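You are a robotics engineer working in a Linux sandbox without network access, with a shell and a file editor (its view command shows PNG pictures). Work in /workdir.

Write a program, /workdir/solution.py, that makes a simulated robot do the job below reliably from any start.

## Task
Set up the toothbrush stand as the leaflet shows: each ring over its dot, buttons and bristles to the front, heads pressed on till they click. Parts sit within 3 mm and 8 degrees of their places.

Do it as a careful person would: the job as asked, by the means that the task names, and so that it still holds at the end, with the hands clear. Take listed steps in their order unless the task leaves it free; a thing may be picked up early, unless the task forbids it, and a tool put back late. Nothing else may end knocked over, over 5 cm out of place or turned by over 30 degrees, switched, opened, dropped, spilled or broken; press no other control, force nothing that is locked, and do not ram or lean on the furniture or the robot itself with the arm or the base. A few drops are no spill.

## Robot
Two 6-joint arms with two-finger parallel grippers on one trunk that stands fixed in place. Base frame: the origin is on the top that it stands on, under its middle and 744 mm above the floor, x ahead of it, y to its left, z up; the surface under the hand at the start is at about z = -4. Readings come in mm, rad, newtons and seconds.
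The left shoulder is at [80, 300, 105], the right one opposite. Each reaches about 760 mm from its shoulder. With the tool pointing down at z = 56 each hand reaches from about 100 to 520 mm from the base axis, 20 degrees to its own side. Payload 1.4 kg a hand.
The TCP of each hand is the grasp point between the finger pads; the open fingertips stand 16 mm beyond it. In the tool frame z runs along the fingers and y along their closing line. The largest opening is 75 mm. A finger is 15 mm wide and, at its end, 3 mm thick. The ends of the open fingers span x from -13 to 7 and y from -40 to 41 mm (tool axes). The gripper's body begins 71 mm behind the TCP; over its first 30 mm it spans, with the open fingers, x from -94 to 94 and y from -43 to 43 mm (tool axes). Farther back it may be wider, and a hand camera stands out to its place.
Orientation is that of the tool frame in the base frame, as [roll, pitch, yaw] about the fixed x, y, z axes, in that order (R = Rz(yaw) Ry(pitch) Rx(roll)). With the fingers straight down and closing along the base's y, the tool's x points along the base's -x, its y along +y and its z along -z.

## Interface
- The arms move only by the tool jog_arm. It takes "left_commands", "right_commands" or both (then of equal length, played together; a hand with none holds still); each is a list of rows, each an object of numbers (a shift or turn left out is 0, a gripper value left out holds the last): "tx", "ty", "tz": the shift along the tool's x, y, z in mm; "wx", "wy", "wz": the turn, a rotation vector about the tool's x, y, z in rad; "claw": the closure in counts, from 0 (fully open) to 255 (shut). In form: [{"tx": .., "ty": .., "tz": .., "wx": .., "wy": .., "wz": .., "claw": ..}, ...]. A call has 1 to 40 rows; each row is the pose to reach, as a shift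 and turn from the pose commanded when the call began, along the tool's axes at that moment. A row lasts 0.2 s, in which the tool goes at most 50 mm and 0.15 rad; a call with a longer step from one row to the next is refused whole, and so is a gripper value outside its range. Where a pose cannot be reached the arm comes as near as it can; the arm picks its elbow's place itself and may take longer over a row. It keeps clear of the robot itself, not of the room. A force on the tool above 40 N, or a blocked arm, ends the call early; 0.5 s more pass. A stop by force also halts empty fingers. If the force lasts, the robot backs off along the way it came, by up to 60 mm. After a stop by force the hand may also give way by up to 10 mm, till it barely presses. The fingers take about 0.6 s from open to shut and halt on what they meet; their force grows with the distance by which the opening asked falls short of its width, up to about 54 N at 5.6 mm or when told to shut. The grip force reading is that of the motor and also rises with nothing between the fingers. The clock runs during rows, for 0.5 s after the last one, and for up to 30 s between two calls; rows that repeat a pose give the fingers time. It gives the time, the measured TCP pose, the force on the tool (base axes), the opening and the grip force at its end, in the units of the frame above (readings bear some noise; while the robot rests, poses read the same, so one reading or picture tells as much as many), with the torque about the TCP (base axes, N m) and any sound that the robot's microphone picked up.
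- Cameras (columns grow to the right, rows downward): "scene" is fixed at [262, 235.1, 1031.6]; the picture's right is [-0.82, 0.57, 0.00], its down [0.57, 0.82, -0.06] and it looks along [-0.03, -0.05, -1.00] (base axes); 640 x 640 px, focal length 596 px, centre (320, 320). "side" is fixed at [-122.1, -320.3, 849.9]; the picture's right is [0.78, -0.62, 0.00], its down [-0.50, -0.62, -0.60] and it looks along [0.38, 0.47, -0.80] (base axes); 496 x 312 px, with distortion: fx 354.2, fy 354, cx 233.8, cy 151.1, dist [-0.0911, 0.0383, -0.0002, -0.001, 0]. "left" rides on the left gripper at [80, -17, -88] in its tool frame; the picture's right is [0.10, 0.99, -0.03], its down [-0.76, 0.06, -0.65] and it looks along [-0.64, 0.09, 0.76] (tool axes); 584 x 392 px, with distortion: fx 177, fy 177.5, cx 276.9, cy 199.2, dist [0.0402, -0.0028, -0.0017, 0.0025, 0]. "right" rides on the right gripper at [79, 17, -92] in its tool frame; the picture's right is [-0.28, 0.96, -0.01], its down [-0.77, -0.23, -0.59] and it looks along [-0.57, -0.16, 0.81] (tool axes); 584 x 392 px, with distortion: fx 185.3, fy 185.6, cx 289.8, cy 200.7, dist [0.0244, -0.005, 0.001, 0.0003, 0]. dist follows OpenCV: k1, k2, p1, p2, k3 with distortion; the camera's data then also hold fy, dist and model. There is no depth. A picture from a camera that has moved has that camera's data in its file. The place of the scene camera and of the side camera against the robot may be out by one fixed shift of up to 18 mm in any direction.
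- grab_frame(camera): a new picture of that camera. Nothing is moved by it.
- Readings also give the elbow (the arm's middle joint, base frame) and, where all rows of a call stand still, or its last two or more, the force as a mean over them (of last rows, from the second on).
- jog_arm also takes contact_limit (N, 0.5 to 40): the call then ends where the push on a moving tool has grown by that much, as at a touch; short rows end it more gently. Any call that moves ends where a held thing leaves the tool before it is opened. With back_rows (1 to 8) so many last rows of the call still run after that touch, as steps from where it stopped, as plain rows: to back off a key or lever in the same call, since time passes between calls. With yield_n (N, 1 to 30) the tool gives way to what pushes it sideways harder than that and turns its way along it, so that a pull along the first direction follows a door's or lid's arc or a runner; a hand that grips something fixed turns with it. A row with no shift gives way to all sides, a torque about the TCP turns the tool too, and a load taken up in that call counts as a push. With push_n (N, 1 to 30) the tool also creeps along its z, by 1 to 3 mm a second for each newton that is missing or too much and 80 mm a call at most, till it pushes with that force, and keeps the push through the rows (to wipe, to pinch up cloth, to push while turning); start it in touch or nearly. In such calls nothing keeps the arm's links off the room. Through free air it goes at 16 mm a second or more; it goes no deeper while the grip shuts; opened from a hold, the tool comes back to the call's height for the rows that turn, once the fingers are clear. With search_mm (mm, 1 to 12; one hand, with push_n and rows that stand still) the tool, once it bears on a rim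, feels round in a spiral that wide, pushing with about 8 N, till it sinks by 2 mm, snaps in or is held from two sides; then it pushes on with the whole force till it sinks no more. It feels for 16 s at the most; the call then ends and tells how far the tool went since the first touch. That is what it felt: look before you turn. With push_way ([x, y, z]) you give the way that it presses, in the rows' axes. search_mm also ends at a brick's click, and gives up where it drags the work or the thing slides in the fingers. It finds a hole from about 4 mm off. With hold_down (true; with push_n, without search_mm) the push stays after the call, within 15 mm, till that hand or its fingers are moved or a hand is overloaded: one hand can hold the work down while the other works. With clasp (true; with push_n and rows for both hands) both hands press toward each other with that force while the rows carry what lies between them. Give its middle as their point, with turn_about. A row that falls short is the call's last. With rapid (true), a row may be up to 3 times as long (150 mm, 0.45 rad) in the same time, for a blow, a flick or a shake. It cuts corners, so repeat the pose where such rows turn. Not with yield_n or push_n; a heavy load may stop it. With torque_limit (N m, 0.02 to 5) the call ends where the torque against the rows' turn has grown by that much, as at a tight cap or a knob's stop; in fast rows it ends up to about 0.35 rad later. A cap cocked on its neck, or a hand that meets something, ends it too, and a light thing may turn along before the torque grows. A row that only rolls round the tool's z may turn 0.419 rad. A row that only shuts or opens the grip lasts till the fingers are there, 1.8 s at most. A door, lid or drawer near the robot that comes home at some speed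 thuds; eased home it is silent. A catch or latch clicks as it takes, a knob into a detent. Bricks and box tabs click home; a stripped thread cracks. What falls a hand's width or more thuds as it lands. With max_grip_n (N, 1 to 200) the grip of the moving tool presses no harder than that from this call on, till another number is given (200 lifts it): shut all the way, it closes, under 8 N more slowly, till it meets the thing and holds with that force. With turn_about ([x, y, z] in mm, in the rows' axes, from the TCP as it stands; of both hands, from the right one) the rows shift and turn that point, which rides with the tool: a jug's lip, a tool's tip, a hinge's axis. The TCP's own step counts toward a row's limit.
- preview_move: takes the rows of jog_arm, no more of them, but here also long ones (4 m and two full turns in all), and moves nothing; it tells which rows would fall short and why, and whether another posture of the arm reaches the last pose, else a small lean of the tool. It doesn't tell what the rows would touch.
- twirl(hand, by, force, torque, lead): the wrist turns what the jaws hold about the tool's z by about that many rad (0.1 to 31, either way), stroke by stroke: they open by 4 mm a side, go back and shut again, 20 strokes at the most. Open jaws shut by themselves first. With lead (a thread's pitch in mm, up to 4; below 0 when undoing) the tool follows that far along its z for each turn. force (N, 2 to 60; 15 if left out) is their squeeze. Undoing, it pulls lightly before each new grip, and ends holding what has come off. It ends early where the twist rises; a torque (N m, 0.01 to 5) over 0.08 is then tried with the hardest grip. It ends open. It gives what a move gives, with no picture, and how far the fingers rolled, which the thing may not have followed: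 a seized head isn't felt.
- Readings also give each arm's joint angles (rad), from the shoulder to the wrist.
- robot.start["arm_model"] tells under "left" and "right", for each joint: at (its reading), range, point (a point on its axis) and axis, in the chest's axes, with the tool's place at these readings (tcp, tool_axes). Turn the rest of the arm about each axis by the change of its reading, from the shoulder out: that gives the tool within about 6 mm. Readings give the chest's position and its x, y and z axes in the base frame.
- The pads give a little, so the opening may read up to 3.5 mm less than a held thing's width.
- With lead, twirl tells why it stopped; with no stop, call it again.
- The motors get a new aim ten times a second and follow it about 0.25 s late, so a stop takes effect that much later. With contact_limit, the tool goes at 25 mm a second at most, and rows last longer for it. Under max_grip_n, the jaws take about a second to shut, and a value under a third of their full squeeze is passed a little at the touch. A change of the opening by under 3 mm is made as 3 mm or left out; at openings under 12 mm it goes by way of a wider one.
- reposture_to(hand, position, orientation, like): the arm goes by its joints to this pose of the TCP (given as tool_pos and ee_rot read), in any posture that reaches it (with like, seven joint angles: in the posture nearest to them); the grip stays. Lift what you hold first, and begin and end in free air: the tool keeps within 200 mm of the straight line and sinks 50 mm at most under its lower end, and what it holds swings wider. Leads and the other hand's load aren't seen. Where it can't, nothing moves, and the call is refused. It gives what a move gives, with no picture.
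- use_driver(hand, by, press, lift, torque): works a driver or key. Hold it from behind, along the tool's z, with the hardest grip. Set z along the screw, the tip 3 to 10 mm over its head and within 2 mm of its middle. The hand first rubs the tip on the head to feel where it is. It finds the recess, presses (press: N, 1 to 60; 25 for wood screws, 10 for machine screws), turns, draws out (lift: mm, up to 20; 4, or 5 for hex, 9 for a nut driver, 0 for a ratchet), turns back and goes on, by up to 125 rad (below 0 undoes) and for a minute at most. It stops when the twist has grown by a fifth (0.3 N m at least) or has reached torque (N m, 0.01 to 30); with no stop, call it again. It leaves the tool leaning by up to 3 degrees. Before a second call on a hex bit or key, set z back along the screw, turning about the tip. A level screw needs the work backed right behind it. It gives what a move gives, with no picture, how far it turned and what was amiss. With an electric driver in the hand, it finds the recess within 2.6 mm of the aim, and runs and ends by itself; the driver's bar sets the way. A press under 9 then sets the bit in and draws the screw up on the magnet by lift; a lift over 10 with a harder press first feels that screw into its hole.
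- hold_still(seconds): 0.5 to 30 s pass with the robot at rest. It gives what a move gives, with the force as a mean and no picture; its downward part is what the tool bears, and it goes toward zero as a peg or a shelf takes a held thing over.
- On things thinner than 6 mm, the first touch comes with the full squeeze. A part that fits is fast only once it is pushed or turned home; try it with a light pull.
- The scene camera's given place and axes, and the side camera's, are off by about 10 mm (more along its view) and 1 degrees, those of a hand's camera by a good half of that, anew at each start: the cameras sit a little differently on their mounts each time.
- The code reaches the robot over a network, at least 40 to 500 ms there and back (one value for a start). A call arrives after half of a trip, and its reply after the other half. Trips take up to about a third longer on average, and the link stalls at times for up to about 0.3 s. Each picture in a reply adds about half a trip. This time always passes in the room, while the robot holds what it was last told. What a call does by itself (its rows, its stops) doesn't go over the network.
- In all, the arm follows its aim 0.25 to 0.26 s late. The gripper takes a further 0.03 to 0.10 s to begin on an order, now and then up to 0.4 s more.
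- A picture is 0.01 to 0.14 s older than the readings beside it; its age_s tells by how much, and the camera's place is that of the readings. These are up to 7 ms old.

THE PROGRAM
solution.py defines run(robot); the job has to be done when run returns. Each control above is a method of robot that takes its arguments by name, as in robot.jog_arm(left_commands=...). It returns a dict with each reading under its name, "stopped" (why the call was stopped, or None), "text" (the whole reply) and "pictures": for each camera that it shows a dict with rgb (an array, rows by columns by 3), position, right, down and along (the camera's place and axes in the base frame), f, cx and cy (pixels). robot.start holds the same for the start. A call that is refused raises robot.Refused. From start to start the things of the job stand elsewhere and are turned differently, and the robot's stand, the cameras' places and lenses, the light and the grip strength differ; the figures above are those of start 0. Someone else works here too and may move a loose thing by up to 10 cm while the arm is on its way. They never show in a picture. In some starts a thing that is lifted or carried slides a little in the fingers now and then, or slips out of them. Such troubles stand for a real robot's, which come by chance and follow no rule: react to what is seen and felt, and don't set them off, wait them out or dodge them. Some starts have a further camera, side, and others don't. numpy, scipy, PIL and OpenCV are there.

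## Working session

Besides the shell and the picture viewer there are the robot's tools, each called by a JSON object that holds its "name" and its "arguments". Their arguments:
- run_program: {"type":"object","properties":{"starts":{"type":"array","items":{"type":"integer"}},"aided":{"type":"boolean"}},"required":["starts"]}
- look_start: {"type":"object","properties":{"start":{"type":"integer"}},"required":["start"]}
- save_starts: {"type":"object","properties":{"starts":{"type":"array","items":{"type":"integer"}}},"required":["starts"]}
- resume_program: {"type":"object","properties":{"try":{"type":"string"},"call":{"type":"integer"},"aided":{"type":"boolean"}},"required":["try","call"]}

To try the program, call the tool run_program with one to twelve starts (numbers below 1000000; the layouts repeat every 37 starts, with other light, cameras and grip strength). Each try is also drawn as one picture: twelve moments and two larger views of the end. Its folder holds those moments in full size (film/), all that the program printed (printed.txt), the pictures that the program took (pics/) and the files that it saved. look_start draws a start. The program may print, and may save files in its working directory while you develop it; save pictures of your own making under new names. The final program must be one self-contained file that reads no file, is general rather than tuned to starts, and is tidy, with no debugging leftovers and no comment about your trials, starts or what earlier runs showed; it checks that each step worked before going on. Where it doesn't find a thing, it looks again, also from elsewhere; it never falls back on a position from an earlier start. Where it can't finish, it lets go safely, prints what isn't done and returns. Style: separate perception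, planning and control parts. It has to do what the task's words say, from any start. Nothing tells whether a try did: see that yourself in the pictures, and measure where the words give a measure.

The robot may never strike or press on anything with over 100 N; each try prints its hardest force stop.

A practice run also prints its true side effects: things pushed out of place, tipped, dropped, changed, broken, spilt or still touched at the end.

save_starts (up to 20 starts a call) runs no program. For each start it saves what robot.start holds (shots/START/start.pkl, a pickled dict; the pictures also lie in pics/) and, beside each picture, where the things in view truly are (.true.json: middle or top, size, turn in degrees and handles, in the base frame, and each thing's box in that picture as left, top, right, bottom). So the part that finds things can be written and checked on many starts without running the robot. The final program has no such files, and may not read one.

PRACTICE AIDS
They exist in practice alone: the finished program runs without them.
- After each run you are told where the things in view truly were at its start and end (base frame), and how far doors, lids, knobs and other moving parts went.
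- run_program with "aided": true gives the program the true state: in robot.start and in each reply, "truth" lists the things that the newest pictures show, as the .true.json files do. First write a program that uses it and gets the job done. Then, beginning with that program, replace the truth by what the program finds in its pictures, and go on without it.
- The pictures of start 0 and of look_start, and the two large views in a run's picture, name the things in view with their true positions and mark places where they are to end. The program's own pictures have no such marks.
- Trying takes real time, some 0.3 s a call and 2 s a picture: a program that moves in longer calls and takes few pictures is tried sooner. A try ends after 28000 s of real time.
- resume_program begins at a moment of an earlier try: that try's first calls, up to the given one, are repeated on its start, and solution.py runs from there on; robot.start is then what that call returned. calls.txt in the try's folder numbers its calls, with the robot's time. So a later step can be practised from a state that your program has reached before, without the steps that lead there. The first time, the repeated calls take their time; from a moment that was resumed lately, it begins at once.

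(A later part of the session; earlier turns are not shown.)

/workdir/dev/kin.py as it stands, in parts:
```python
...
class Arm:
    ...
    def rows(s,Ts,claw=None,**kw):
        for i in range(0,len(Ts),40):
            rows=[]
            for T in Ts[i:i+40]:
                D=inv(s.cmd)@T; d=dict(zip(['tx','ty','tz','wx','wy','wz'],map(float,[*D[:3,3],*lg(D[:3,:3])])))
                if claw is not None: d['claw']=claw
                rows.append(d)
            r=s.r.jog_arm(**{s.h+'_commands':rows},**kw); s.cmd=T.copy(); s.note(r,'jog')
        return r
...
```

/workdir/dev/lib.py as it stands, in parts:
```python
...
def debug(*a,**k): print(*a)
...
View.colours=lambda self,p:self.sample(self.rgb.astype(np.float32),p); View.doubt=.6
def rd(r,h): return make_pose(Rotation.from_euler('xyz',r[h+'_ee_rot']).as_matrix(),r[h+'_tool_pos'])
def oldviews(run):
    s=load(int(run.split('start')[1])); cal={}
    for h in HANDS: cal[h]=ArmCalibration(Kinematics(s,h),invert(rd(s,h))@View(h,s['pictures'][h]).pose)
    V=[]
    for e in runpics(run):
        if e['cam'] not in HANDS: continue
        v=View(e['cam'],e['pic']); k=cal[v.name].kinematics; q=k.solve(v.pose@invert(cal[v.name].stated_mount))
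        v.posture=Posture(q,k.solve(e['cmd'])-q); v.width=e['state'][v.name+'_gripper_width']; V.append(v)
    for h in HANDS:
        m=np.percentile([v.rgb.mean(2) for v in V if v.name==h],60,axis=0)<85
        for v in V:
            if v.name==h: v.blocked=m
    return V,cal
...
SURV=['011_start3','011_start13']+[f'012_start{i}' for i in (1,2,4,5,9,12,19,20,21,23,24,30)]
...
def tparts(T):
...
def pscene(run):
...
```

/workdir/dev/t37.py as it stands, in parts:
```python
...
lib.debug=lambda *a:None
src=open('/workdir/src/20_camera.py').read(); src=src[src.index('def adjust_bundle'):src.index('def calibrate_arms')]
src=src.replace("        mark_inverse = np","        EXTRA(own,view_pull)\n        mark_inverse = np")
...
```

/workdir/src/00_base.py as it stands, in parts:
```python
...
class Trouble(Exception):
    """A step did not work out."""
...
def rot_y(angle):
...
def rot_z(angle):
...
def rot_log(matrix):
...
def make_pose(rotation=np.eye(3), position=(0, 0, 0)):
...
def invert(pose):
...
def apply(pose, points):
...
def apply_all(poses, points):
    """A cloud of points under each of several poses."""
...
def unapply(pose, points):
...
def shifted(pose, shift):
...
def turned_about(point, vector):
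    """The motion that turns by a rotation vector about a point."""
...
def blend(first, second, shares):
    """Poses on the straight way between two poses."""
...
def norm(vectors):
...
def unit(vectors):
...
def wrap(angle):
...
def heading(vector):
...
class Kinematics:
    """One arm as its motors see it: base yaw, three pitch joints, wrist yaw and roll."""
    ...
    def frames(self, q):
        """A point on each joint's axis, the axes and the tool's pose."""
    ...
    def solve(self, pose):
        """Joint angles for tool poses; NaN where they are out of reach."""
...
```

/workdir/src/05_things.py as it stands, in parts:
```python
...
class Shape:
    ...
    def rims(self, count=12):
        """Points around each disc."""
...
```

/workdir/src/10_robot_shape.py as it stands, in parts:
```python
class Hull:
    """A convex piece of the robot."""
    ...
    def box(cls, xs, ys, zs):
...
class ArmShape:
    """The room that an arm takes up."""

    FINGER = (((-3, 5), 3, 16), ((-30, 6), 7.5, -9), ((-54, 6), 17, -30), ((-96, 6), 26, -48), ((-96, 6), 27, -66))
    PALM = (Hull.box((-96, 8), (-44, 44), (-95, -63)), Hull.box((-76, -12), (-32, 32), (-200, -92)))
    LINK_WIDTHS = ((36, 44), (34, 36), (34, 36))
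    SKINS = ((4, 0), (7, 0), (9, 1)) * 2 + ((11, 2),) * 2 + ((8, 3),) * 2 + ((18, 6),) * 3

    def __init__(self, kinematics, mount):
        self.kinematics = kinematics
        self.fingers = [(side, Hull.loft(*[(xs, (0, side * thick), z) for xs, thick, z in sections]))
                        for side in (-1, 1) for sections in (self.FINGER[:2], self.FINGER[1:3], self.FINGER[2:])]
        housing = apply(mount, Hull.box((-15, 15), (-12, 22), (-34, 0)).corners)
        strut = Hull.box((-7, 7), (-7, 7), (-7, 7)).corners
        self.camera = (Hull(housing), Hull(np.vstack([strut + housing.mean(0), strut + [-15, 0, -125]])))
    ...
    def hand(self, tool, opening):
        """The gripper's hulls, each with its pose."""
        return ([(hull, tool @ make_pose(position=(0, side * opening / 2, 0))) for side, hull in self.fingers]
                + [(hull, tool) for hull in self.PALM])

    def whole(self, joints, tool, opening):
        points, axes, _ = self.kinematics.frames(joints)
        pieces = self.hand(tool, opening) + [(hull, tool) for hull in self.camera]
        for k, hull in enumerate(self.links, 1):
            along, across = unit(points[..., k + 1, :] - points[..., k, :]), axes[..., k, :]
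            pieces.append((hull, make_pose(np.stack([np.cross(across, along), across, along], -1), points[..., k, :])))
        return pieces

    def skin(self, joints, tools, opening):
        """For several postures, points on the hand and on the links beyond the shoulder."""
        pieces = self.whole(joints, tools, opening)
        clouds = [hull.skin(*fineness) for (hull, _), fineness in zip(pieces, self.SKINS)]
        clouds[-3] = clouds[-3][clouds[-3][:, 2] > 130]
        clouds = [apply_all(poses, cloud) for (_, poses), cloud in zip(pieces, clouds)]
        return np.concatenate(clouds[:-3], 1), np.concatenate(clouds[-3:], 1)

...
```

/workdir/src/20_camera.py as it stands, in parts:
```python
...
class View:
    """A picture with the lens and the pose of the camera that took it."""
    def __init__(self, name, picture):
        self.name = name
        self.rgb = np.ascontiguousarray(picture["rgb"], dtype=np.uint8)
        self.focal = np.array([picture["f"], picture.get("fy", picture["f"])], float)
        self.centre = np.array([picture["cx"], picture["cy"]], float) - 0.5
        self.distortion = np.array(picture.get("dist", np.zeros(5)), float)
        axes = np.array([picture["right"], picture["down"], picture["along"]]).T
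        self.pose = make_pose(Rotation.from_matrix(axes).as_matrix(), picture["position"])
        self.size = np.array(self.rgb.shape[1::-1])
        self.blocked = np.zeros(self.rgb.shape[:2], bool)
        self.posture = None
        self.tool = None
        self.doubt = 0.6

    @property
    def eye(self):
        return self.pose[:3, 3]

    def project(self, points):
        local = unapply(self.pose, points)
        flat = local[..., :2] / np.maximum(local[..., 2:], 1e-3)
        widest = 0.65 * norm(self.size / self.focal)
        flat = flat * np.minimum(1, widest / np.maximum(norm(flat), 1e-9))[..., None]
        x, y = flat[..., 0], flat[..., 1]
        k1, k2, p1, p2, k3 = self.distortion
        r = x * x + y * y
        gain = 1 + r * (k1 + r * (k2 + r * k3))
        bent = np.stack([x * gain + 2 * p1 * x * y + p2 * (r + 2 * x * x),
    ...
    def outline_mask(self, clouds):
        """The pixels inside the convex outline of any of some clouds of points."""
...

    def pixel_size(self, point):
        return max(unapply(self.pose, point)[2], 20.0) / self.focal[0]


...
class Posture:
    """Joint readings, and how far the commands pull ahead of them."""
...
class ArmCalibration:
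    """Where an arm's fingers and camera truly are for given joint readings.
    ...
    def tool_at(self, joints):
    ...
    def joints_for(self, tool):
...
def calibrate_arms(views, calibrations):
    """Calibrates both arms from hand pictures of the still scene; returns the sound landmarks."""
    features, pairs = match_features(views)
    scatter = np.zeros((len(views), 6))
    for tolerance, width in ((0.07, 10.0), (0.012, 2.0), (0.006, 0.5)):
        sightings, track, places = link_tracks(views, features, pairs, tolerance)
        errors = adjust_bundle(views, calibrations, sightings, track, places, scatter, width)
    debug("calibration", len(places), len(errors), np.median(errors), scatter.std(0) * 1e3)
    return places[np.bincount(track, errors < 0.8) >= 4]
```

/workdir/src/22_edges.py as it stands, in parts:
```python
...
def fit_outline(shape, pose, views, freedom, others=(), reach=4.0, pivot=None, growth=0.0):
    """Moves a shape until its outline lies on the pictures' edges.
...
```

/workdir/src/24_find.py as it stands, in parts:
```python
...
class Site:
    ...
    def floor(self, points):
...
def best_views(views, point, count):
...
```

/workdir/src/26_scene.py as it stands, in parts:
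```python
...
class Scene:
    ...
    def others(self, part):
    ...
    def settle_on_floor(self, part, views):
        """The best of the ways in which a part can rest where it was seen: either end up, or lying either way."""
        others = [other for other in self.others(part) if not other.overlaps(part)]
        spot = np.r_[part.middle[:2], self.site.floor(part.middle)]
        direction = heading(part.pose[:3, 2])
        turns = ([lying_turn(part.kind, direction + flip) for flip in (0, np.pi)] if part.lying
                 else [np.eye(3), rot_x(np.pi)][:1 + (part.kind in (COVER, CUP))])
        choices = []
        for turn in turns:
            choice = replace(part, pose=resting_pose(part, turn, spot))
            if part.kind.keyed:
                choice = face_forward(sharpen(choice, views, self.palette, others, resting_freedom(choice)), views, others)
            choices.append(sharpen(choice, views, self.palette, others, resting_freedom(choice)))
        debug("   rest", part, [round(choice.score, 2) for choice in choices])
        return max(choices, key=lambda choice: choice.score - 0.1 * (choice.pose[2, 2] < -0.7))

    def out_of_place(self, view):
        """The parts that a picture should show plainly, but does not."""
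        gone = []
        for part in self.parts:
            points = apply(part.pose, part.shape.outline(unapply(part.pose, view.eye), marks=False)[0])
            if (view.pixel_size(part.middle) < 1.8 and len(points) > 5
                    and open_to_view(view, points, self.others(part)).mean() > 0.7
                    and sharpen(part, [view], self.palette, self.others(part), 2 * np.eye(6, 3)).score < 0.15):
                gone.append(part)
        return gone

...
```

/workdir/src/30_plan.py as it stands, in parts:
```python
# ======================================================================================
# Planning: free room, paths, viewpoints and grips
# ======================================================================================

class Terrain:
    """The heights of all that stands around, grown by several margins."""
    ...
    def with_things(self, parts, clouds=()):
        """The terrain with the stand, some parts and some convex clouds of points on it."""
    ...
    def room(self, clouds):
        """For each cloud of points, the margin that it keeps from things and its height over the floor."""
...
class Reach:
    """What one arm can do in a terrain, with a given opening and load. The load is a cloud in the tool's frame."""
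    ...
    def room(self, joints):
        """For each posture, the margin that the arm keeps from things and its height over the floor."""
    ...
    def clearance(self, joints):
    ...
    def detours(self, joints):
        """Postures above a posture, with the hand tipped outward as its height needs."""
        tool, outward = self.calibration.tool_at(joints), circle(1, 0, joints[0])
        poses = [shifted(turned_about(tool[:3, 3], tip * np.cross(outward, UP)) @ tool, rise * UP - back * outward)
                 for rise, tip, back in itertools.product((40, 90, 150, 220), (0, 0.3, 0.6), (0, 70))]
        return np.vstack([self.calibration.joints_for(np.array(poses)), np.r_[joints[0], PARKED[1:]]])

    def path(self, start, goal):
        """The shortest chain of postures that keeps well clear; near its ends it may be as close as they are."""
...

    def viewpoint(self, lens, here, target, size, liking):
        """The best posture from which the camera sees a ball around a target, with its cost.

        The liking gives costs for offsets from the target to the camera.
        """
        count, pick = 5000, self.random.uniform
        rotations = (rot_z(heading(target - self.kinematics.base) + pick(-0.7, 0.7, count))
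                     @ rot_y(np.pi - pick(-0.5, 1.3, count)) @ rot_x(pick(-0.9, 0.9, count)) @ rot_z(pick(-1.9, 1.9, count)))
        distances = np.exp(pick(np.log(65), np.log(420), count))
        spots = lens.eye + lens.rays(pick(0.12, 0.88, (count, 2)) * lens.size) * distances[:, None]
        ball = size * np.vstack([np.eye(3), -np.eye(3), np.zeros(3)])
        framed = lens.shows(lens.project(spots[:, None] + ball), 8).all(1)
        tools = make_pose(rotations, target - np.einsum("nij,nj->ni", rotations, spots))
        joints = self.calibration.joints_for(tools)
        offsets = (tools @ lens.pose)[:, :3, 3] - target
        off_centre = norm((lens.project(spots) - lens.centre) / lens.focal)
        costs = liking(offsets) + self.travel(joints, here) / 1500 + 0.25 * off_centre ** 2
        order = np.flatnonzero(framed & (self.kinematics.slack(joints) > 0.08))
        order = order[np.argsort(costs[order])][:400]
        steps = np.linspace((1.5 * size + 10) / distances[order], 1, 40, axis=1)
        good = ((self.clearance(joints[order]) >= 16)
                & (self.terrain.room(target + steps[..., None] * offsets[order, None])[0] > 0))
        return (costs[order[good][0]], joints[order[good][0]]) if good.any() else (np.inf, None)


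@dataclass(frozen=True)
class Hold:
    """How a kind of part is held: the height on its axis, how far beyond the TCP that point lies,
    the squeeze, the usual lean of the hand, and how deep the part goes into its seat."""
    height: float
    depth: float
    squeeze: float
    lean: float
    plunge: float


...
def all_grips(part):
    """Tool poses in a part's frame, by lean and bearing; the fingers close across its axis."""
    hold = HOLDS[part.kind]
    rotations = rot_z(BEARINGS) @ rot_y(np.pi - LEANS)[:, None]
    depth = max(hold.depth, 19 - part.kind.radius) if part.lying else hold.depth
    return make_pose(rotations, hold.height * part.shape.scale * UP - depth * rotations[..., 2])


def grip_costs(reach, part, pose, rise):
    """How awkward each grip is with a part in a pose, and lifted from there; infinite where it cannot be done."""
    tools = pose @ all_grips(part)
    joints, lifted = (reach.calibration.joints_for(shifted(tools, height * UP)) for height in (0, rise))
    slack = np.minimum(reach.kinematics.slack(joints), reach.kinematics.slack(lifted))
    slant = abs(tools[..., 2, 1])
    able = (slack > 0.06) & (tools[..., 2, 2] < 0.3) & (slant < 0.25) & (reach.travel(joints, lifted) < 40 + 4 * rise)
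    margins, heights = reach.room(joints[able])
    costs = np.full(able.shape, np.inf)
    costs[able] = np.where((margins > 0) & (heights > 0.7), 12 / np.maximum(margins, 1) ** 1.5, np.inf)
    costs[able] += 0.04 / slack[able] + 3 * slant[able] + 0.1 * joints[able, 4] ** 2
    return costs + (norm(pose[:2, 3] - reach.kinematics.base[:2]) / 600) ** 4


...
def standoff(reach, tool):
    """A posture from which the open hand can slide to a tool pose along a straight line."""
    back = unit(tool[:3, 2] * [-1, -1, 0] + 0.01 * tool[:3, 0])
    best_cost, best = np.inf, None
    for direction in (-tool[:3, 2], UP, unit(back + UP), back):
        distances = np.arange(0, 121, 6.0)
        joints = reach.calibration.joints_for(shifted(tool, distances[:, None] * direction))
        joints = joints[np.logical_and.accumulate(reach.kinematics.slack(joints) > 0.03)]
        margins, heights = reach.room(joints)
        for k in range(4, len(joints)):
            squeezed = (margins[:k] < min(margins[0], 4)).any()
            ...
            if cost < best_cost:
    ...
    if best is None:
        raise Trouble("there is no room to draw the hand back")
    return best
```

```bash
cd /workdir && python3 - <<'E'
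p='src/10_robot_shape.py'; s=open(p).read()
s=s.replace("""    PALM = (Hull.box((-96, 8), (-44, 44), (-95, -63)), Hull.box((-76, -12), (-32, 32), (-200, -92)))
""","""    PALM, NECK = Hull.box((-96, 8), (-44, 44), (-95, -63)), Hull.box((-76, -12), (-32, 32), (-200, -92))
""")
s=s.replace("""((11, 2),) * 2 + ((8, 3),) * 2 + ((18, 6),) * 3""","""((11, 2), (8, 3), (8, 3), (11, 2)) + ((18, 6),) * 3""")
s=s.replace("""                + [(hull, tool) for hull in self.PALM])

    def whole(self, joints, tool, opening):
        points, axes, _ = self.kinematics.frames(joints)
        pieces = self.hand(tool, opening) + [(hull, tool) for hull in self.camera]
        for k, hull in enumerate(self.links, 1):
            along, across = unit(points[..., k + 1, :] - points[..., k, :]), axes[..., k, :]
            pieces.append((hull, make_pose(np.stack([np.cross(across, along), across, along], -1), points[..., k, :])))
        return pieces
""","""                + [(self.PALM, tool)])

    def limbs(self, joints):
        points, axes, _ = self.kinematics.frames(joints)
        pieces = []
        for k, hull in enumerate(self.links, 1):
            along, across = unit(points[..., k + 1, :] - points[..., k, :]), axes[..., k, :]
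            pieces.append((hull, make_pose(np.stack([np.cross(across, along), across, along], -1), points[..., k, :])))
        return pieces

    def whole(self, joints, tool, opening):
        return self.hand(tool, opening) + [(hull, tool) for hull in (*self.camera, self.NECK)] + self.limbs(joints)
""")
s=s.replace("return np.concatenate(clouds[:-3], 1), np.concatenate(clouds[-3:], 1)","return np.concatenate(clouds[:-4], 1), np.concatenate(clouds[-4:], 1)")
s=s.replace("points on the hand and on the links beyond the shoulder","points on the hand and on the rest of the arm beyond the shoulder")
open(p,'w').write(s)

p='src/26_scene.py'; s=open(p).read()
s=s.replace('''        debug("   rest", part, [round(choice.score, 2) for choice in choices])
''','')
s=s.replace('''    def out_of_place(self, view):''','''    def levelling(self, views):
        """The small turn of all that was seen which makes the floor level and the handles plumb."""
        centre = self.site.pose[:3, 3]
        rows = [[0, 1 / 0.005, 0, 0], [0, 0, 1 / 0.003, 0]]
        for part in self.parts:
            sway = 0.03 * (part.kind is HANDLE and not part.lying)
            pose = fit_outline(part.shape, part.pose, best_views(views, part.middle, 12),
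                               np.diag([3, 3, 3, sway, sway, 0.1]), self.others(part), 2.5).pose
            rise = apply(pose, part.shape.creases[:, 0])[:, 2].min() - self.site.floor(part.middle)
            rows.append(np.r_[1, (part.middle - centre)[:2], rise] / 0.7)
            if sway:
                rows += list(np.c_[np.eye(3)[1:], -pose[:2, 2]] / 0.004)
        rows, weights = np.array(rows), np.ones((len(rows), 1))
        for _ in range(5):
            plane = np.linalg.lstsq(weights * rows[:, :3], weights * rows[:, 3:])[0]
            weights = (1 + (rows[:, :3] @ plane - rows[:, 3:]) ** 2 / 4) ** -0.5
        return turned_about(centre, [plane[2, 0] * -1, plane[1, 0], 0])

    def out_of_place(self, view):''').replace("[plane[2, 0] * -1,","[-plane[2, 0],")
open(p,'w').write(s)

p='src/30_plan.py'; s=open(p).read()
s=s[:s.index("@dataclass(frozen=True)\nclass Hold")].rstrip()+"\n"
s=s.replace("np.r_[joints[0], PARKED[1:]]","np.r_[joints[0], READY[1:]]")
s=s.replace("""# Planning: free room, paths, viewpoints and grips
# ======================================================================================
""","""# Planning: free room, paths and viewpoints
# ======================================================================================

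READY, PARKED = np.array([0, -0.6, 1.7, 1.3, 0, 0]), np.array([0, -1.0, 1.35, 1.3, 0, 0])
MIRRORS = {"left": np.ones(6), "right": np.array([-1, 1, 1, 1, -1, -1])}
TOUR = np.array([(0, -0.1, 1.4, 1.3, 0, 0), (-0.4, -0.5, 1.7, 1.4, 0, 0), (-1, -0.2, 1.6, 1.3, -0.4, 0.6),
                 (-0.9, -0.3, 1.9, 1.3, -1, 1.7), (-0.4, -0.2, 1.7, 1.3, -0.6, 1.3), (-0.2, -0.4, 1.7, 1.3, -0.3, 0.9),
                 (0, -0.1, 1.45, 1.3, 0.6, 1.1), (0.2, -0.7, 1.9, 1.3, 0.9, 0.1), (-0.9, 0, 1.35, 1.2, 0, 0),
                 (-0.6, 0.2, 1.2, 1.3, 0.3, -0.8), (-0.2, -0.1, 1.7, 1.4, 0.9, -0.8), (0, -0.5, 1.95, 1.3, 0.7, -1.5),
                 (0.2, -0.2, 1.8, 1.3, 0.8, -1.8), (0.2, -0.3, 1.7, 1.3, 0.3, -0.9)])
SIDE_TOUR = np.array([(1.1, -0.6, 2.05, 1.3, 1, -1.7), (0.7, -0.1, 1.6, 1.3, 0.5, -0.8),
                      (1.5, -0.1, 1.7, 1.3, 0.7, -1.3), (1.2, -0.4, 1.7, 1.3, 0.2, -1)])

""")
s=s.replace('''    def viewpoint(self, lens, here, target, size, liking):
        """The best posture from which the camera sees a ball around a target, with its cost.

        The liking gives costs for offsets from the target to the camera.
        """''','''    def viewpoint(self, lens, here, target, size, liking, lowest):
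        """The best posture from which the camera sees a ball around a target, with its cost.

        The liking gives costs for offsets from the target to the camera. The hand keeps above a lowest height.
        """''')
s=s.replace('''        order = np.flatnonzero(framed & (self.kinematics.slack(joints) > 0.08))''','''        order = np.flatnonzero(framed & (self.kinematics.slack(joints) > 0.08) & (tools[:, 2, 3] > lowest + 10))''')
s=s.replace('''        good = ((self.clearance(joints[order]) >= 16)
                & (self.terrain.room(target + steps[..., None] * offsets[order, None])[0] > 0))''','''        margins, heights = self.room(joints[order])
        in_sight = self.terrain.room(target + steps[..., None] * offsets[order, None])[0] > 0
        good = (margins >= 16) & (heights > lowest) & in_sight''')
open(p,'w').write(s)
E
cat > src/32_grips.py <<'E'


# ======================================================================================
# Planning: grips, and the places of the parts
# ======================================================================================

@dataclass(frozen=True)
class Hold:
    """How a kind of part is held: the height on its axis, how far beyond the TCP that point lies,
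    the squeeze, the usual lean of the hand, and how deep the part goes into its seat."""
    height: float
    depth: float
    squeeze: float
    lean: float
    plunge: float


HOLDS = {HANDLE: Hold(92, 6, 200, 0.4, 22), RING: Hold(4.5, 13.5, 15, 0.3, 29), HEAD: Hold(22, 7, 200, 0.3, 20),
         COVER: Hold(19, 9, 10, 0.4, 25), CUP: Hold(64, 0, 15, 0.3, 8)}
LEANS, BEARINGS = np.radians(np.arange(-180, 180, 6)), np.radians(np.arange(0, 360, 7.5))
HOVER, LIFT = 9.0, 25.0


def open_width(part):
    return 2 * max(part.kind.radius * part.shape.scale, 9.5) + 14


def held_width(part):
    radii, heights = np.transpose(part.kind.profile)
    return 2 * part.shape.scale * np.interp(HOLDS[part.kind].height, heights, radii)


def all_grips(part):
    """Tool poses in a part's frame, by lean and bearing; the fingers close across its axis."""
    hold = HOLDS[part.kind]
    rotations = rot_z(BEARINGS) @ rot_y(np.pi - LEANS)[:, None]
    depth = max(hold.depth, 19 - part.kind.radius) if part.lying else hold.depth
    return make_pose(rotations, hold.height * part.shape.scale * UP - depth * rotations[..., 2])


def grip_costs(reach, part, pose, rise):
    """How awkward each grip is with a part in a pose, and lifted from there; infinite where it cannot be done."""
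    grips = all_grips(part)
    x, _, z = np.moveaxis(apply_all(invert(grips[:, 0]), part.shape.rims().reshape(-1, 3)), 2, 0)
    fits_hand = ~((z < -60) & ((x < 12) | (x > 55))).any(1)
    tools = pose @ grips
    joints, lifted = (reach.calibration.joints_for(shifted(tools, height * UP)) for height in (0, rise))
    slack = np.minimum(reach.kinematics.slack(joints), reach.kinematics.slack(lifted))
    slant = abs(tools[..., 2, 1])
    able = (slack > 0.06) & (tools[..., 2, 2] < 0.3) & (slant < 0.25) & (reach.travel(joints, lifted) < 40 + 4 * rise)
    able &= fits_hand[:, None]
    margins, heights = reach.room(joints[able])
    costs = np.full(able.shape, np.inf)
    costs[able] = np.where((margins > 0) & (heights > 0.7), 12 / np.maximum(margins, 1) ** 1.5, np.inf)
    costs[able] += 0.04 / slack[able] + 3 * slant[able] + 0.1 * joints[able, 4] ** 2
    return costs + (norm(pose[:2, 3] - reach.kinematics.base[:2]) / 600) ** 4


@dataclass
class Transfer:
    """A plan to move a part: the hand, the tool's pose in the part's frame, and the pose that the part is left in."""
    cost: float
    hand: str
    grip: np.ndarray
    goal: np.ndarray


def plan_transfer(reaches, part, seat, rises, keep_facing):
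    """The easiest way to take a part and put it on a seat, if possible facing as the seat does."""
    spins = wrap(BEARINGS[None] - BEARINGS[:, None])
    extra = (keep_facing * (2.5 * (abs(spins) > 0.01) + 0.8 * abs(spins))
             + 0.8 * abs(LEANS - HOLDS[part.kind].lean)[:, None, None])
    plans = []
    for hand, reach in reaches.items():
        costs = grip_costs(reach, part, part.pose, rises[0])[:, :, None] + extra
        if np.isfinite(costs).any():
            costs = costs + grip_costs(reach, part, seat, rises[1])[:, None]
        lean, take, put = np.unravel_index(costs.argmin(), costs.shape)
        plans.append(Transfer(costs.min(), hand, all_grips(part)[lean, take], seat @ make_pose(rot_z(spins[take, put]))))
    return min(plans, key=lambda plan: plan.cost)


def standoff(reach, tool):
    """A posture from which the open hand can slide to a tool pose along a straight line."""
    back = unit(tool[:3, 2] * [-1, -1, 0] + 0.01 * tool[:3, 0])
    best_cost, best = np.inf, None
    for direction in (-tool[:3, 2], UP, unit(back + UP), back):
        distances = np.arange(0, 121, 6.0)
        joints = reach.calibration.joints_for(shifted(tool, distances[:, None] * direction))
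        joints = joints[np.logical_and.accumulate(reach.kinematics.slack(joints) > 0.03)]
        margins, heights = reach.room(joints)
        for k in range(4, len(joints)):
            squeezed = (margins[:k] < min(margins[0], 4)).any()
            cost = distances[k] / 60 + 16 / max(min(margins[k], heights[k], 16), 0.1) + 20 * squeezed
            if cost < best_cost:
                best_cost, best = cost, joints[k]
    if best is None:
        raise Trouble("there is no room to draw the hand back")
    return best


@dataclass(eq=False)
class Place:
    """Where a part belongs: at a spot of the stand, or at a spot on the handle of the places below it."""
    kind: Kind
    colour: str
    side: str
    spot: np.ndarray
    below: tuple = ()
    part: Part = None
    done: bool = False
    tries: int = 0

    def __str__(self):
        return f"{self.colour} {self.kind.name} ({self.side})"

    def seat(self, site):
        origin = self.below[0].part.pose if self.below else site.pose
        return make_pose(site.pose[:3, :3], origin[:3, 3]) @ make_pose(position=site.scale * self.spot)


def leaflet_places(site, parts):
    """All places in the leaflet's order. Within a step, the one farthest from the loose parts comes first."""
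    places = [Place(CUP, "mint", side, spot) for side, spot in zip(HANDS, CUP_SEATS)]
    for side, socket, dot in zip(("left", "middle", "right"), SOCKETS, site.dot_colours):
        column = ()
        for kind, colour, spot in ((HANDLE, "white", socket), (RING, dot, (0, 0, 125)), (HEAD, "white", (0, 0, 134)),
                                   (COVER, "blue", (1.2, 0, 183))):
            column += (Place(kind, colour, side, np.array(spot), column),)
        places += column

    def rank(place):
        spot = site.spot((place.below + (place,))[0].spot)[:3, 3]
        way = sum(norm(part.middle - spot) for part in parts if part.kind is place.kind)
        return (HANDLE, RING, HEAD, COVER, CUP).index(place.kind), -way

    return sorted(places, key=rank)
E
cat > src/50_arm.py <<'E'


# ======================================================================================
# Control: the arms
# ======================================================================================

class Arm:
    """Moves one soft arm. Tool poses that go in and out are true ones, not those of the motors."""

    ROWS_PER_CALL = 40
    STIFFNESS = np.array([100.0, 100.0, 100.0, 10.0, 10.0, 10.0])

    def __init__(self, robot, hand):
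        self.robot, self.hand = robot, hand
        self.kinematics = Kinematics(robot.start, hand)
        self.reading = robot.start
        self.command = self.joints
        self.first_picture = robot.start["pictures"].get(hand) or self.picture()
        self.calibration = ArmCalibration(self.kinematics, invert(self.read_pose) @ View(hand, self.first_picture).pose)
        self.shape = ArmShape(self.kinematics, self.calibration.mount)
        self.drag = 1e-3 * np.array([[6, 8, 11, 11, 7, 7], [-6, -10, -10, -15, -7, -7]])

    @property
    def read_pose(self):
        rotation = Rotation.from_euler("xyz", self.reading[self.hand + "_ee_rot"]).as_matrix()
        return make_pose(rotation, self.reading[self.hand + "_tool_pos"])

    @property
    def joints(self):
        return self.kinematics.solve(self.read_pose)

    @property
    def true_joints(self):
        return self.calibration.true_joints(Posture(self.joints, self.command - self.joints))

    @property
    def tool(self):
        return self.calibration.tool_at(self.true_joints)

    @property
    def opening(self):
        return self.reading[self.hand + "_gripper_width"]

    @property
    def force(self):
        return np.array(self.reading[self.hand + "_wrist_force"])

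    def picture(self):
        return self.robot.grab_frame(camera=self.hand)["pictures"][self.hand]

    def clouds(self):
        """The arm as convex clouds of points."""
        return [apply(pose, hull.rim) for hull, pose in self.shape.whole(self.true_joints, self.tool, self.opening)]

    def lens(self):
        """What the camera can see past the fingers, in the tool's frame."""
        view = View(self.hand, self.first_picture)
        view.pose = self.calibration.mount
        view.block([apply(pose, hull.rim) for hull, pose in self.shape.hand(np.eye(4), self.opening)], 3)
        return view

    def anchor(self):
        """Makes the commanded pose known again, by asking for the present pose outright."""
        self.command = self.joints
        self.reading = self.robot.reposture_to(hand=self.hand, position=self.reading[self.hand + "_tool_pos"],
                                               orientation=self.reading[self.hand + "_ee_rot"],
                                               like=self.reading[self.hand + "_joint angles"])

    def play(self, commands, opening=None, **options):
        """Sends motor postures, one a row."""
        for first in range(0, len(commands), self.ROWS_PER_CALL):
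            batch = np.array(commands[first:first + self.ROWS_PER_CALL])
            steps = invert(self.kinematics.pose(self.command)) @ self.kinematics.pose(batch)
            rows = [dict(zip(("tx", "ty", "tz", "wx", "wy", "wz"), row))
                    for row in np.hstack([steps[:, :3, 3], rot_log(steps[:, :3, :3])]).tolist()]
            if opening is not None:
                for row in rows:
                    row["claw"] = float(np.clip((76 - opening) / 0.3, 0, 255))
            self.reading = self.robot.jog_arm(**{self.hand + "_commands": rows}, **options)
            self.command = batch[-1]
            if reason := self.reading.get("stopped"):
                self.anchor()
                raise Trouble(f"the {self.hand} arm was stopped: {reason}")

    def rows_between(self, first, last, stride):
        """Postures from one to another, so spaced that the tool goes one stride in each row."""
        poses = self.kinematics.pose(np.linspace(first, last, 9))
        steps = invert(poses[:-1]) @ poses[1:]
        length = 8 * np.maximum(norm(steps[:, :3, 3]), 330 * norm(rot_log(steps[:, :3, :3]))).max()
        return list(np.linspace(first, last, int(max(length, 250 * abs(last - first).max()) / stride) + 2)[1:])

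    def command_for(self, target, motion):
        """The motor command that brings the true joints to a target against their friction."""
        share = np.clip(0.5 + motion / 0.003, 0, 1)
        pull = share * self.drag[0] + (1 - share) * self.drag[1]
        return 2 * target - self.calibration.true_joints(Posture(target, pull)) + pull

    def follow(self, waypoints, stride=35.0, pause=0):
        """Moves through true joint postures, and learns the joints' friction from where it ends."""
        here, command, rows = self.true_joints, self.command, []
        for target in waypoints:
            motion, here = target - here, target
            rows += [command] * pause * bool(rows) + self.rows_between(command, self.command_for(target, motion), stride)
            command = rows[-1]
        self.play(rows + [command] * 3)
        pull = self.command - self.joints
        for side, moved in enumerate((motion > 0.004, motion < -0.004)):
            self.drag[side] += 0.4 * (moved & (abs(pull - self.drag[side]) < 0.012)) * (pull - self.drag[side])

    def settle(self, tool, point=(0, 0, 0), tolerance=0.7, tries=5):
        """Nudges the tool until a point that rides with it is where the tool pose asks; returns the miss."""
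        for left in range(tries, -1, -1):
            miss = norm(apply(self.tool, point) - apply(tool, point))
            if not left or miss < tolerance and norm(rot_log(self.tool[:3, :3].T @ tool[:3, :3])) < 0.012:
                return miss
            self.glide(tool)
            tolerance *= 1.15

    def glide(self, tool, stride=12.0, point=(0, 0, 0)):
        """Moves to a tool pose so that a point that rides with the tool goes straight."""
        rider = make_pose(position=point)
        here, there = self.tool @ rider, tool @ rider
        length = max(norm(there[:3, 3] - here[:3, 3]), 150 * norm(rot_log(here[:3, :3].T @ there[:3, :3])))
        poses = blend(here, there, np.linspace(0, 1, int(length / 12) + 2)[1:]) @ invert(rider)
        waypoints = self.calibration.joints_for(poses)
        if self.kinematics.slack(waypoints).min() < 0:
            raise Trouble(f"a straight move is out of the {self.hand} arm's reach")
        self.follow(waypoints, stride)

    def set_opening(self, opening, **options):
        self.play([self.command] * 3, opening, **options)

    def press_down(self, tool, most=45.0):
        """Bears down harder and harder over a tool pose until something clicks, then eases off.

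        Returns whether the click came.
        """
        trim, push, clicked, easing = np.zeros(6), 3.0, False, False
        while push > -3:
            points, axes, flange = self.kinematics.frames(self.true_joints)
            torques = 1e-3 * max(push, 0) * np.cross(axes, flange[:3, 3] - points) @ UP
            bent = self.true_joints + 0.7 * self.calibration.sag * torques
            height = self.calibration.tool_at(bent)[2, 3] - tool[2, 3]
            error = self.calibration.joints_for(shifted(tool, height * UP)) - bent
            trim += 0.6 * error
            self.play([self.joints + error + trim - torques / self.STIFFNESS] * 2)
            clicked |= any(sound in str(self.reading.get("heard")) for sound in ("snap", "click"))
            easing |= clicked or push >= most
            debug("   press", push, self.force, self.calibration.tool_at(self.true_joints + 0.7 * self.calibration.sag * torques)[:3, 3] - tool[:3, 3], clicked)
            push += -4 if easing else 3
        return clicked


class Rig:
    """Both arms. One works at a time, while the other waits over its own foot."""

    NARROW = 14.0

    def __init__(self, robot):
        self.arms = {hand: Arm(robot, hand) for hand in HANDS}
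        self.arm = self.arms["left"]
        self.terrain = None
        self.held, self.grip = None, None

    def other(self, arm):
        return self.arms[HANDS[arm.hand == "left"]]

    def unfold(self):
        """Lifts the hands from where they start, and parks them."""
        for arm in self.arms.values():
            position = arm.tool[:3, 3]
            outward = unit((position - arm.kinematics.base) * [1, 1, 0])
            tipped = turned_about(position, 0.55 * np.cross(outward, UP)) @ arm.tool
            arm.glide(shifted(tipped, (255 - position[2]) * UP), stride=20)
            arm.anchor()
            arm.set_opening(self.NARROW)
            arm.follow([np.r_[arm.true_joints[0], READY[1:]], PARKED], stride=45)

    def look(self):
        arm = self.arm
        view = View(arm.hand, arm.picture())
        joints = arm.kinematics.solve(view.pose @ invert(arm.calibration.stated_mount))
        view.posture, view.opening = Posture(joints, arm.command - joints), arm.opening
        view.pose = arm.calibration.tool_at(arm.calibration.true_joints(view.posture)) @ arm.calibration.mount
        self.mask(view, 2)
        return view

    def mask(self, view, margin):
        """Marks where the robot shows in a picture."""
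        arm = self.arms[view.name]
        view.tool = view.pose @ invert(arm.calibration.mount)
        own = arm.shape.hand(view.tool, view.opening) + arm.shape.limbs(arm.calibration.true_joints(view.posture))
        view.block([apply(pose, hull.rim) for hull, pose in own] + self.other(arm).clouds(), margin)

    def reach(self, arm, without=None, opening=None):
        """What an arm can do among the known things, with what it holds."""
        parts = [part for part in self.terrain.scene.parts if part not in (without, self.held)]
        load = None
        if self.held not in (None, without) and arm is self.arm:
            load = unapply(self.grip, self.held.shape.rims().reshape(-1, 3))
        terrain = self.terrain.with_things(parts, self.other(arm).clouds())
        return Reach(arm.calibration, arm.shape, terrain, opening or arm.opening, load)

    def travel(self, joints):
        self.arm.follow(self.reach(self.arm).path(self.arm.true_joints, joints), 25 if self.held else 38, pause=1)

    def park(self):
        if abs(self.arm.true_joints - PARKED).max() > 0.05:
            self.travel(PARKED)

    def use(self, hand):
        if hand != self.arm.hand:
            self.park()
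            self.arm = self.arms[hand]
        return self.arm
E
python3 - <<'E'
p='/workdir/src/20_camera.py'; s=open(p).read()
s=s.replace('''    def pixel_size(self, point):''','''    def block(self, clouds, margin):
        self.blocked = ndimage.binary_dilation(self.outline_mask(clouds), iterations=margin)

    def pixel_size(self, point):''')
s=s.replace('''        self.posture = None
        self.tool = None
''','''        self.posture = self.tool = self.opening = self.tints = None
''')
s=s.replace('''    @property
    def foot(self):''','''    @property
    def sag(self):
        return self.values[6:12]

    @property
    def foot(self):''')
open(p,'w').write(s)
E
cd /workdir/dev && cat > t33.py <<'E'
import lib; from lib import *
import time
lib.debug=lambda *a:None
for r in SURV[int(sys.argv[1])::2]:
    t0=time.time(); V,cal,sh,S,T=pscene(r); TP=tparts(T)
    print(r[-2:],rot_log(S.levelling(V)[:3,:3])*100,S.site.pose[:3,3].round(),[(str(p),p.pose[:3,2]) for p in S.parts if p.pose[2,2]<.9],end='')
    t0=time.time(); G=Terrain(S); o=''
    free=list(S.parts)
    for pl in leaflet_places(S.site,S.parts):
        best=[]
        for p in [p for p in free if p.kind is pl.kind and p.colour==pl.colour]:
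            TT=G.with_things(S.others(p)); x=plan_transfer({h:Reach(cal[h],sh[h],TT,open_width(p)) for h in HANDS},p,pl.seat(S.site),(LIFT,HOLDS[p.kind].plunge+HOVER),p.kind.keyed); best.append((x.cost,x,p))
        c,x,p=min(best,key=lambda a:a[0]); sp=heading((invert(pl.seat(S.site))@x.goal)[:3,0]); o+=' |%s %s%.1f l%.1f'%(p.kind.name[:2],x.hand[0].upper(),c,np.arctan2(-x.grip[2,0],-x.grip[2,2]))+(' s%.1f'%sp if p.kind.keyed and abs(sp)>.01 else '')
        free.remove(p); p.pose=pl.seat(S.site); pl.part=p
    print(o,'%.0fs'%(time.time()-t0),flush=True)
E
(OMP_NUM_THREADS=1 python3 t33.py 0 > o0.txt & OMP_NUM_THREADS=1 python3 t33.py 1 > o1.txt; wait; cat o0.txt o1.txt)
```

```text
t3 [-0.12 -0.02  0.  ] [320. 105.   8.] [('mint cup', array([-0.99, -0.08,  0.07]))] |ha L0.8 l0.4 |ha L0.9 l0.6 |ha L1.0 l0.6 |ri L3.1 l-0.3 |ri L2.9 l-0.3 |ri L3.0 l-0.3 |he L1.7 l0.5 |he R1.7 l0.6 |he R1.4 l0.5 |co L1.1 l0.5 |co R1.6 l0.7 |co R1.5 l0.6 |cu R1.2 l0.6 |cu Linf l-3.1 5s
t1 [-0.34  0.2   0.  ] [252. 191.   5.] [] |ha L0.5 l0.4 |ha L1.2 l0.0 |ha L1.2 l0.1 |ri L2.1 l0.2 |ri L3.5 l-0.4 |ri L2.4 l0.2 |he L1.3 l0.4 |he L1.6 l0.4 |he L1.5 l0.4 |co L1.3 l0.6 |co L1.5 l0.5 |co L1.6 l0.6 |cu L0.9 l0.0 |cu L0.9 l0.1 5s
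t4 [-0.06  0.77  0.  ] [265.  54.   9.] [] |ha L0.6 l0.5 |ha L0.7 l0.6 |ha L1.2 l0.5 |ri L2.1 l0.4 |ri L2.8 l-0.3 |ri L2.0 l0.3 |he R1.4 l0.5 |he R1.7 l0.7 |he R1.5 l0.7 |co L1.1 l0.5 |co R1.3 l0.6 |co R1.2 l0.5 |cu L1.1 l0.7 |cu R0.9 l0.7 6s
t9 [-0.11 -0.01  0.  ] [267.  94.   4.] [] |ha L0.7 l0.4 |ha L1.1 l0.0 |ha L1.1 l0.2 |ri L2.2 l0.2 |ri L2.8 l-0.3 |ri L2.1 l0.2 |he R1.6 l0.6 |he R1.9 l0.8 |he R1.5 l0.5 |co L1.4 l0.4 |co R1.4 l0.6 |co R1.4 l0.6 |cu L1.1 l0.1 |cu L1.2 l0.7 6s
19 [0.21 0.3  0.  ] [285.  55.  -1.] [('blue cover', array([-0.06, -1.  , -0.01]))] |ha L0.9 l0.4 |ha L1.2 l0.0 |ha L1.2 l0.5 |ri L3.0 l-0.3 |ri L2.9 l-0.3 |ri L2.8 l-0.3 |he R1.5 l0.5 |he R2.1 l0.8 |he R1.3 l0.4 |co R1.5 l0.6 |co L1.8 l0.5 |co Linf l-3.1 |cu L1.1 l0.7 |cu R0.9 l0.7 5s
21 [ 0.12 -0.36  0.  ] [293.  44.   2.] [] |ha L0.8 l0.4 |ha L0.9 l0.5 |ha L1.2 l0.1 |ri L3.1 l-0.3 |ri L2.8 l-0.3 |ri L2.8 l-0.3 |he R1.4 l0.5 |he R1.3 l0.5 |he R1.3 l0.5 |co R1.5 l0.6 |co R1.3 l0.6 |co R1.4 l0.5 |cu L1.0 l0.6 |cu R1.1 l0.7 5s
24 [-0.3  -0.15  0.  ] [ 295. -192.    5.] [] |ha R0.8 l0.4 |ha L2.0 l0.6 |ha L4.7 l0.7 s0.8 |ri R2.0 l0.3 |ri R2.4 l0.2 |ri R2.3 l0.3 |he R1.5 l0.6 |he R1.8 l0.4 |he R4.8 l0.5 s0.9 |co R1.1 l0.5 |co R1.1 l0.5 |co Linf l-3.1 |cu R0.9 l0.2 |cu R1.1 l0.7 5s
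13 [-0.05 -0.14  0.  ] [ 226. -335.   -0.] [('blue cover', array([-0.4 , -0.91, -0.  ]))] |ha R0.6 l0.4 |ha R1.3 l0.6 |ha R1.3 l-0.1 |ri R2.0 l0.3 |ri Linf l-3.1 |ri R2.0 l0.3 |he R1.3 l0.6 |he R1.4 l0.6 |he R1.3 l0.4 |co R1.2 l0.6 |co R1.9 l0.8 |co R2.6 l1.5 |cu R0.7 l0.2 |cu R0.8 l0.1 4s
t2 [0.03 0.76 0.  ] [304.  68.   1.] [] |ha L0.8 l0.5 |ha L1.2 l0.2 |ha L1.6 l-0.1 |ri L2.2 l0.3 |ri L2.9 l-0.3 |ri L2.0 l0.3 |he R1.6 l0.6 |he R1.5 l0.5 |he R1.3 l0.5 |co L1.2 l0.5 |co R1.4 l0.6 |co R1.3 l0.6 |cu L1.2 l0.7 |cu R1.1 l0.7 5s
t5 [-0.16 -0.35  0.  ] [316. 107.   6.] [] |ha L0.6 l0.5 |ha L1.5 l0.1 |ha L3.3 l-0.1 |ri L2.8 l-0.4 |ri L2.5 l0.2 |ri L2.2 l0.2 |he L1.8 l0.7 |he R1.6 l0.6 |he R1.4 l0.5 |co L1.3 l0.5 |co R1.6 l0.7 |co R1.5 l0.6 |cu R1.1 l0.7 |cu L1.1 l0.7 5s
12 [0.18 0.32 0.  ] [240. 169.   3.] [] |ha L0.5 l0.4 |ha L1.1 l0.2 |ha L1.0 l0.1 |ri L1.9 l0.3 |ri L2.7 l-0.3 |ri Linf l-3.1 |he L1.4 l0.4 |he L1.5 l0.4 |he R1.6 l0.5 |co L1.3 l0.6 |co L1.4 l0.5 |co R1.7 l0.7 |cu L1.0 l0.0 |cu L0.8 l0.1 6s
20 [-0.05  0.38  0.  ] [ 296. -277.    8.] [] |ha R0.9 l0.4 |ha R1.0 l0.3 |ha R1.9 l-0.4 |ri R2.5 l0.2 |ri R3.2 l-0.3 |ri R2.8 l-0.4 |he R1.2 l0.4 |he R1.4 l0.4 |he R2.0 l0.3 |co R1.1 l0.6 |co R1.2 l0.6 |co R1.3 l0.5 |cu R0.8 l0.1 |cu R1.2 l0.2 5s
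23 [-0.23  0.76  0.  ] [ 269. -273.    0.] [] |ha R0.8 l0.4 |ha R1.0 l0.3 |ha R1.2 l0.0 |ri R2.1 l0.3 |ri R2.2 l0.2 |ri R1.9 l0.3 |he R1.2 l0.3 |he R1.3 l0.6 |he R2.1 l0.6 |co R1.1 l0.5 |co R1.2 l0.6 |co R1.3 l0.5 |cu R0.8 l0.1 |cu R1.4 l0.8 5s
30 [-0.22  0.58  0.  ] [295. -22.   9.] [('blue cover', array([-1.  ,  0.07, -0.01]))] |ha L1.4 l0.5 |ha L1.5 l-0.2 |ha L2.4 l0.3 |ri L3.5 l-0.5 |ri L3.1 l-0.5 |ri L2.1 l0.3 |he R1.3 l0.4 |he R1.3 l0.5 |he R1.2 l0.5 |co R1.3 l0.6 |co R1.4 l0.6 |co Linf l-3.1 |cu L1.2 l0.7 |cu R1.0 l0.7 5s
```

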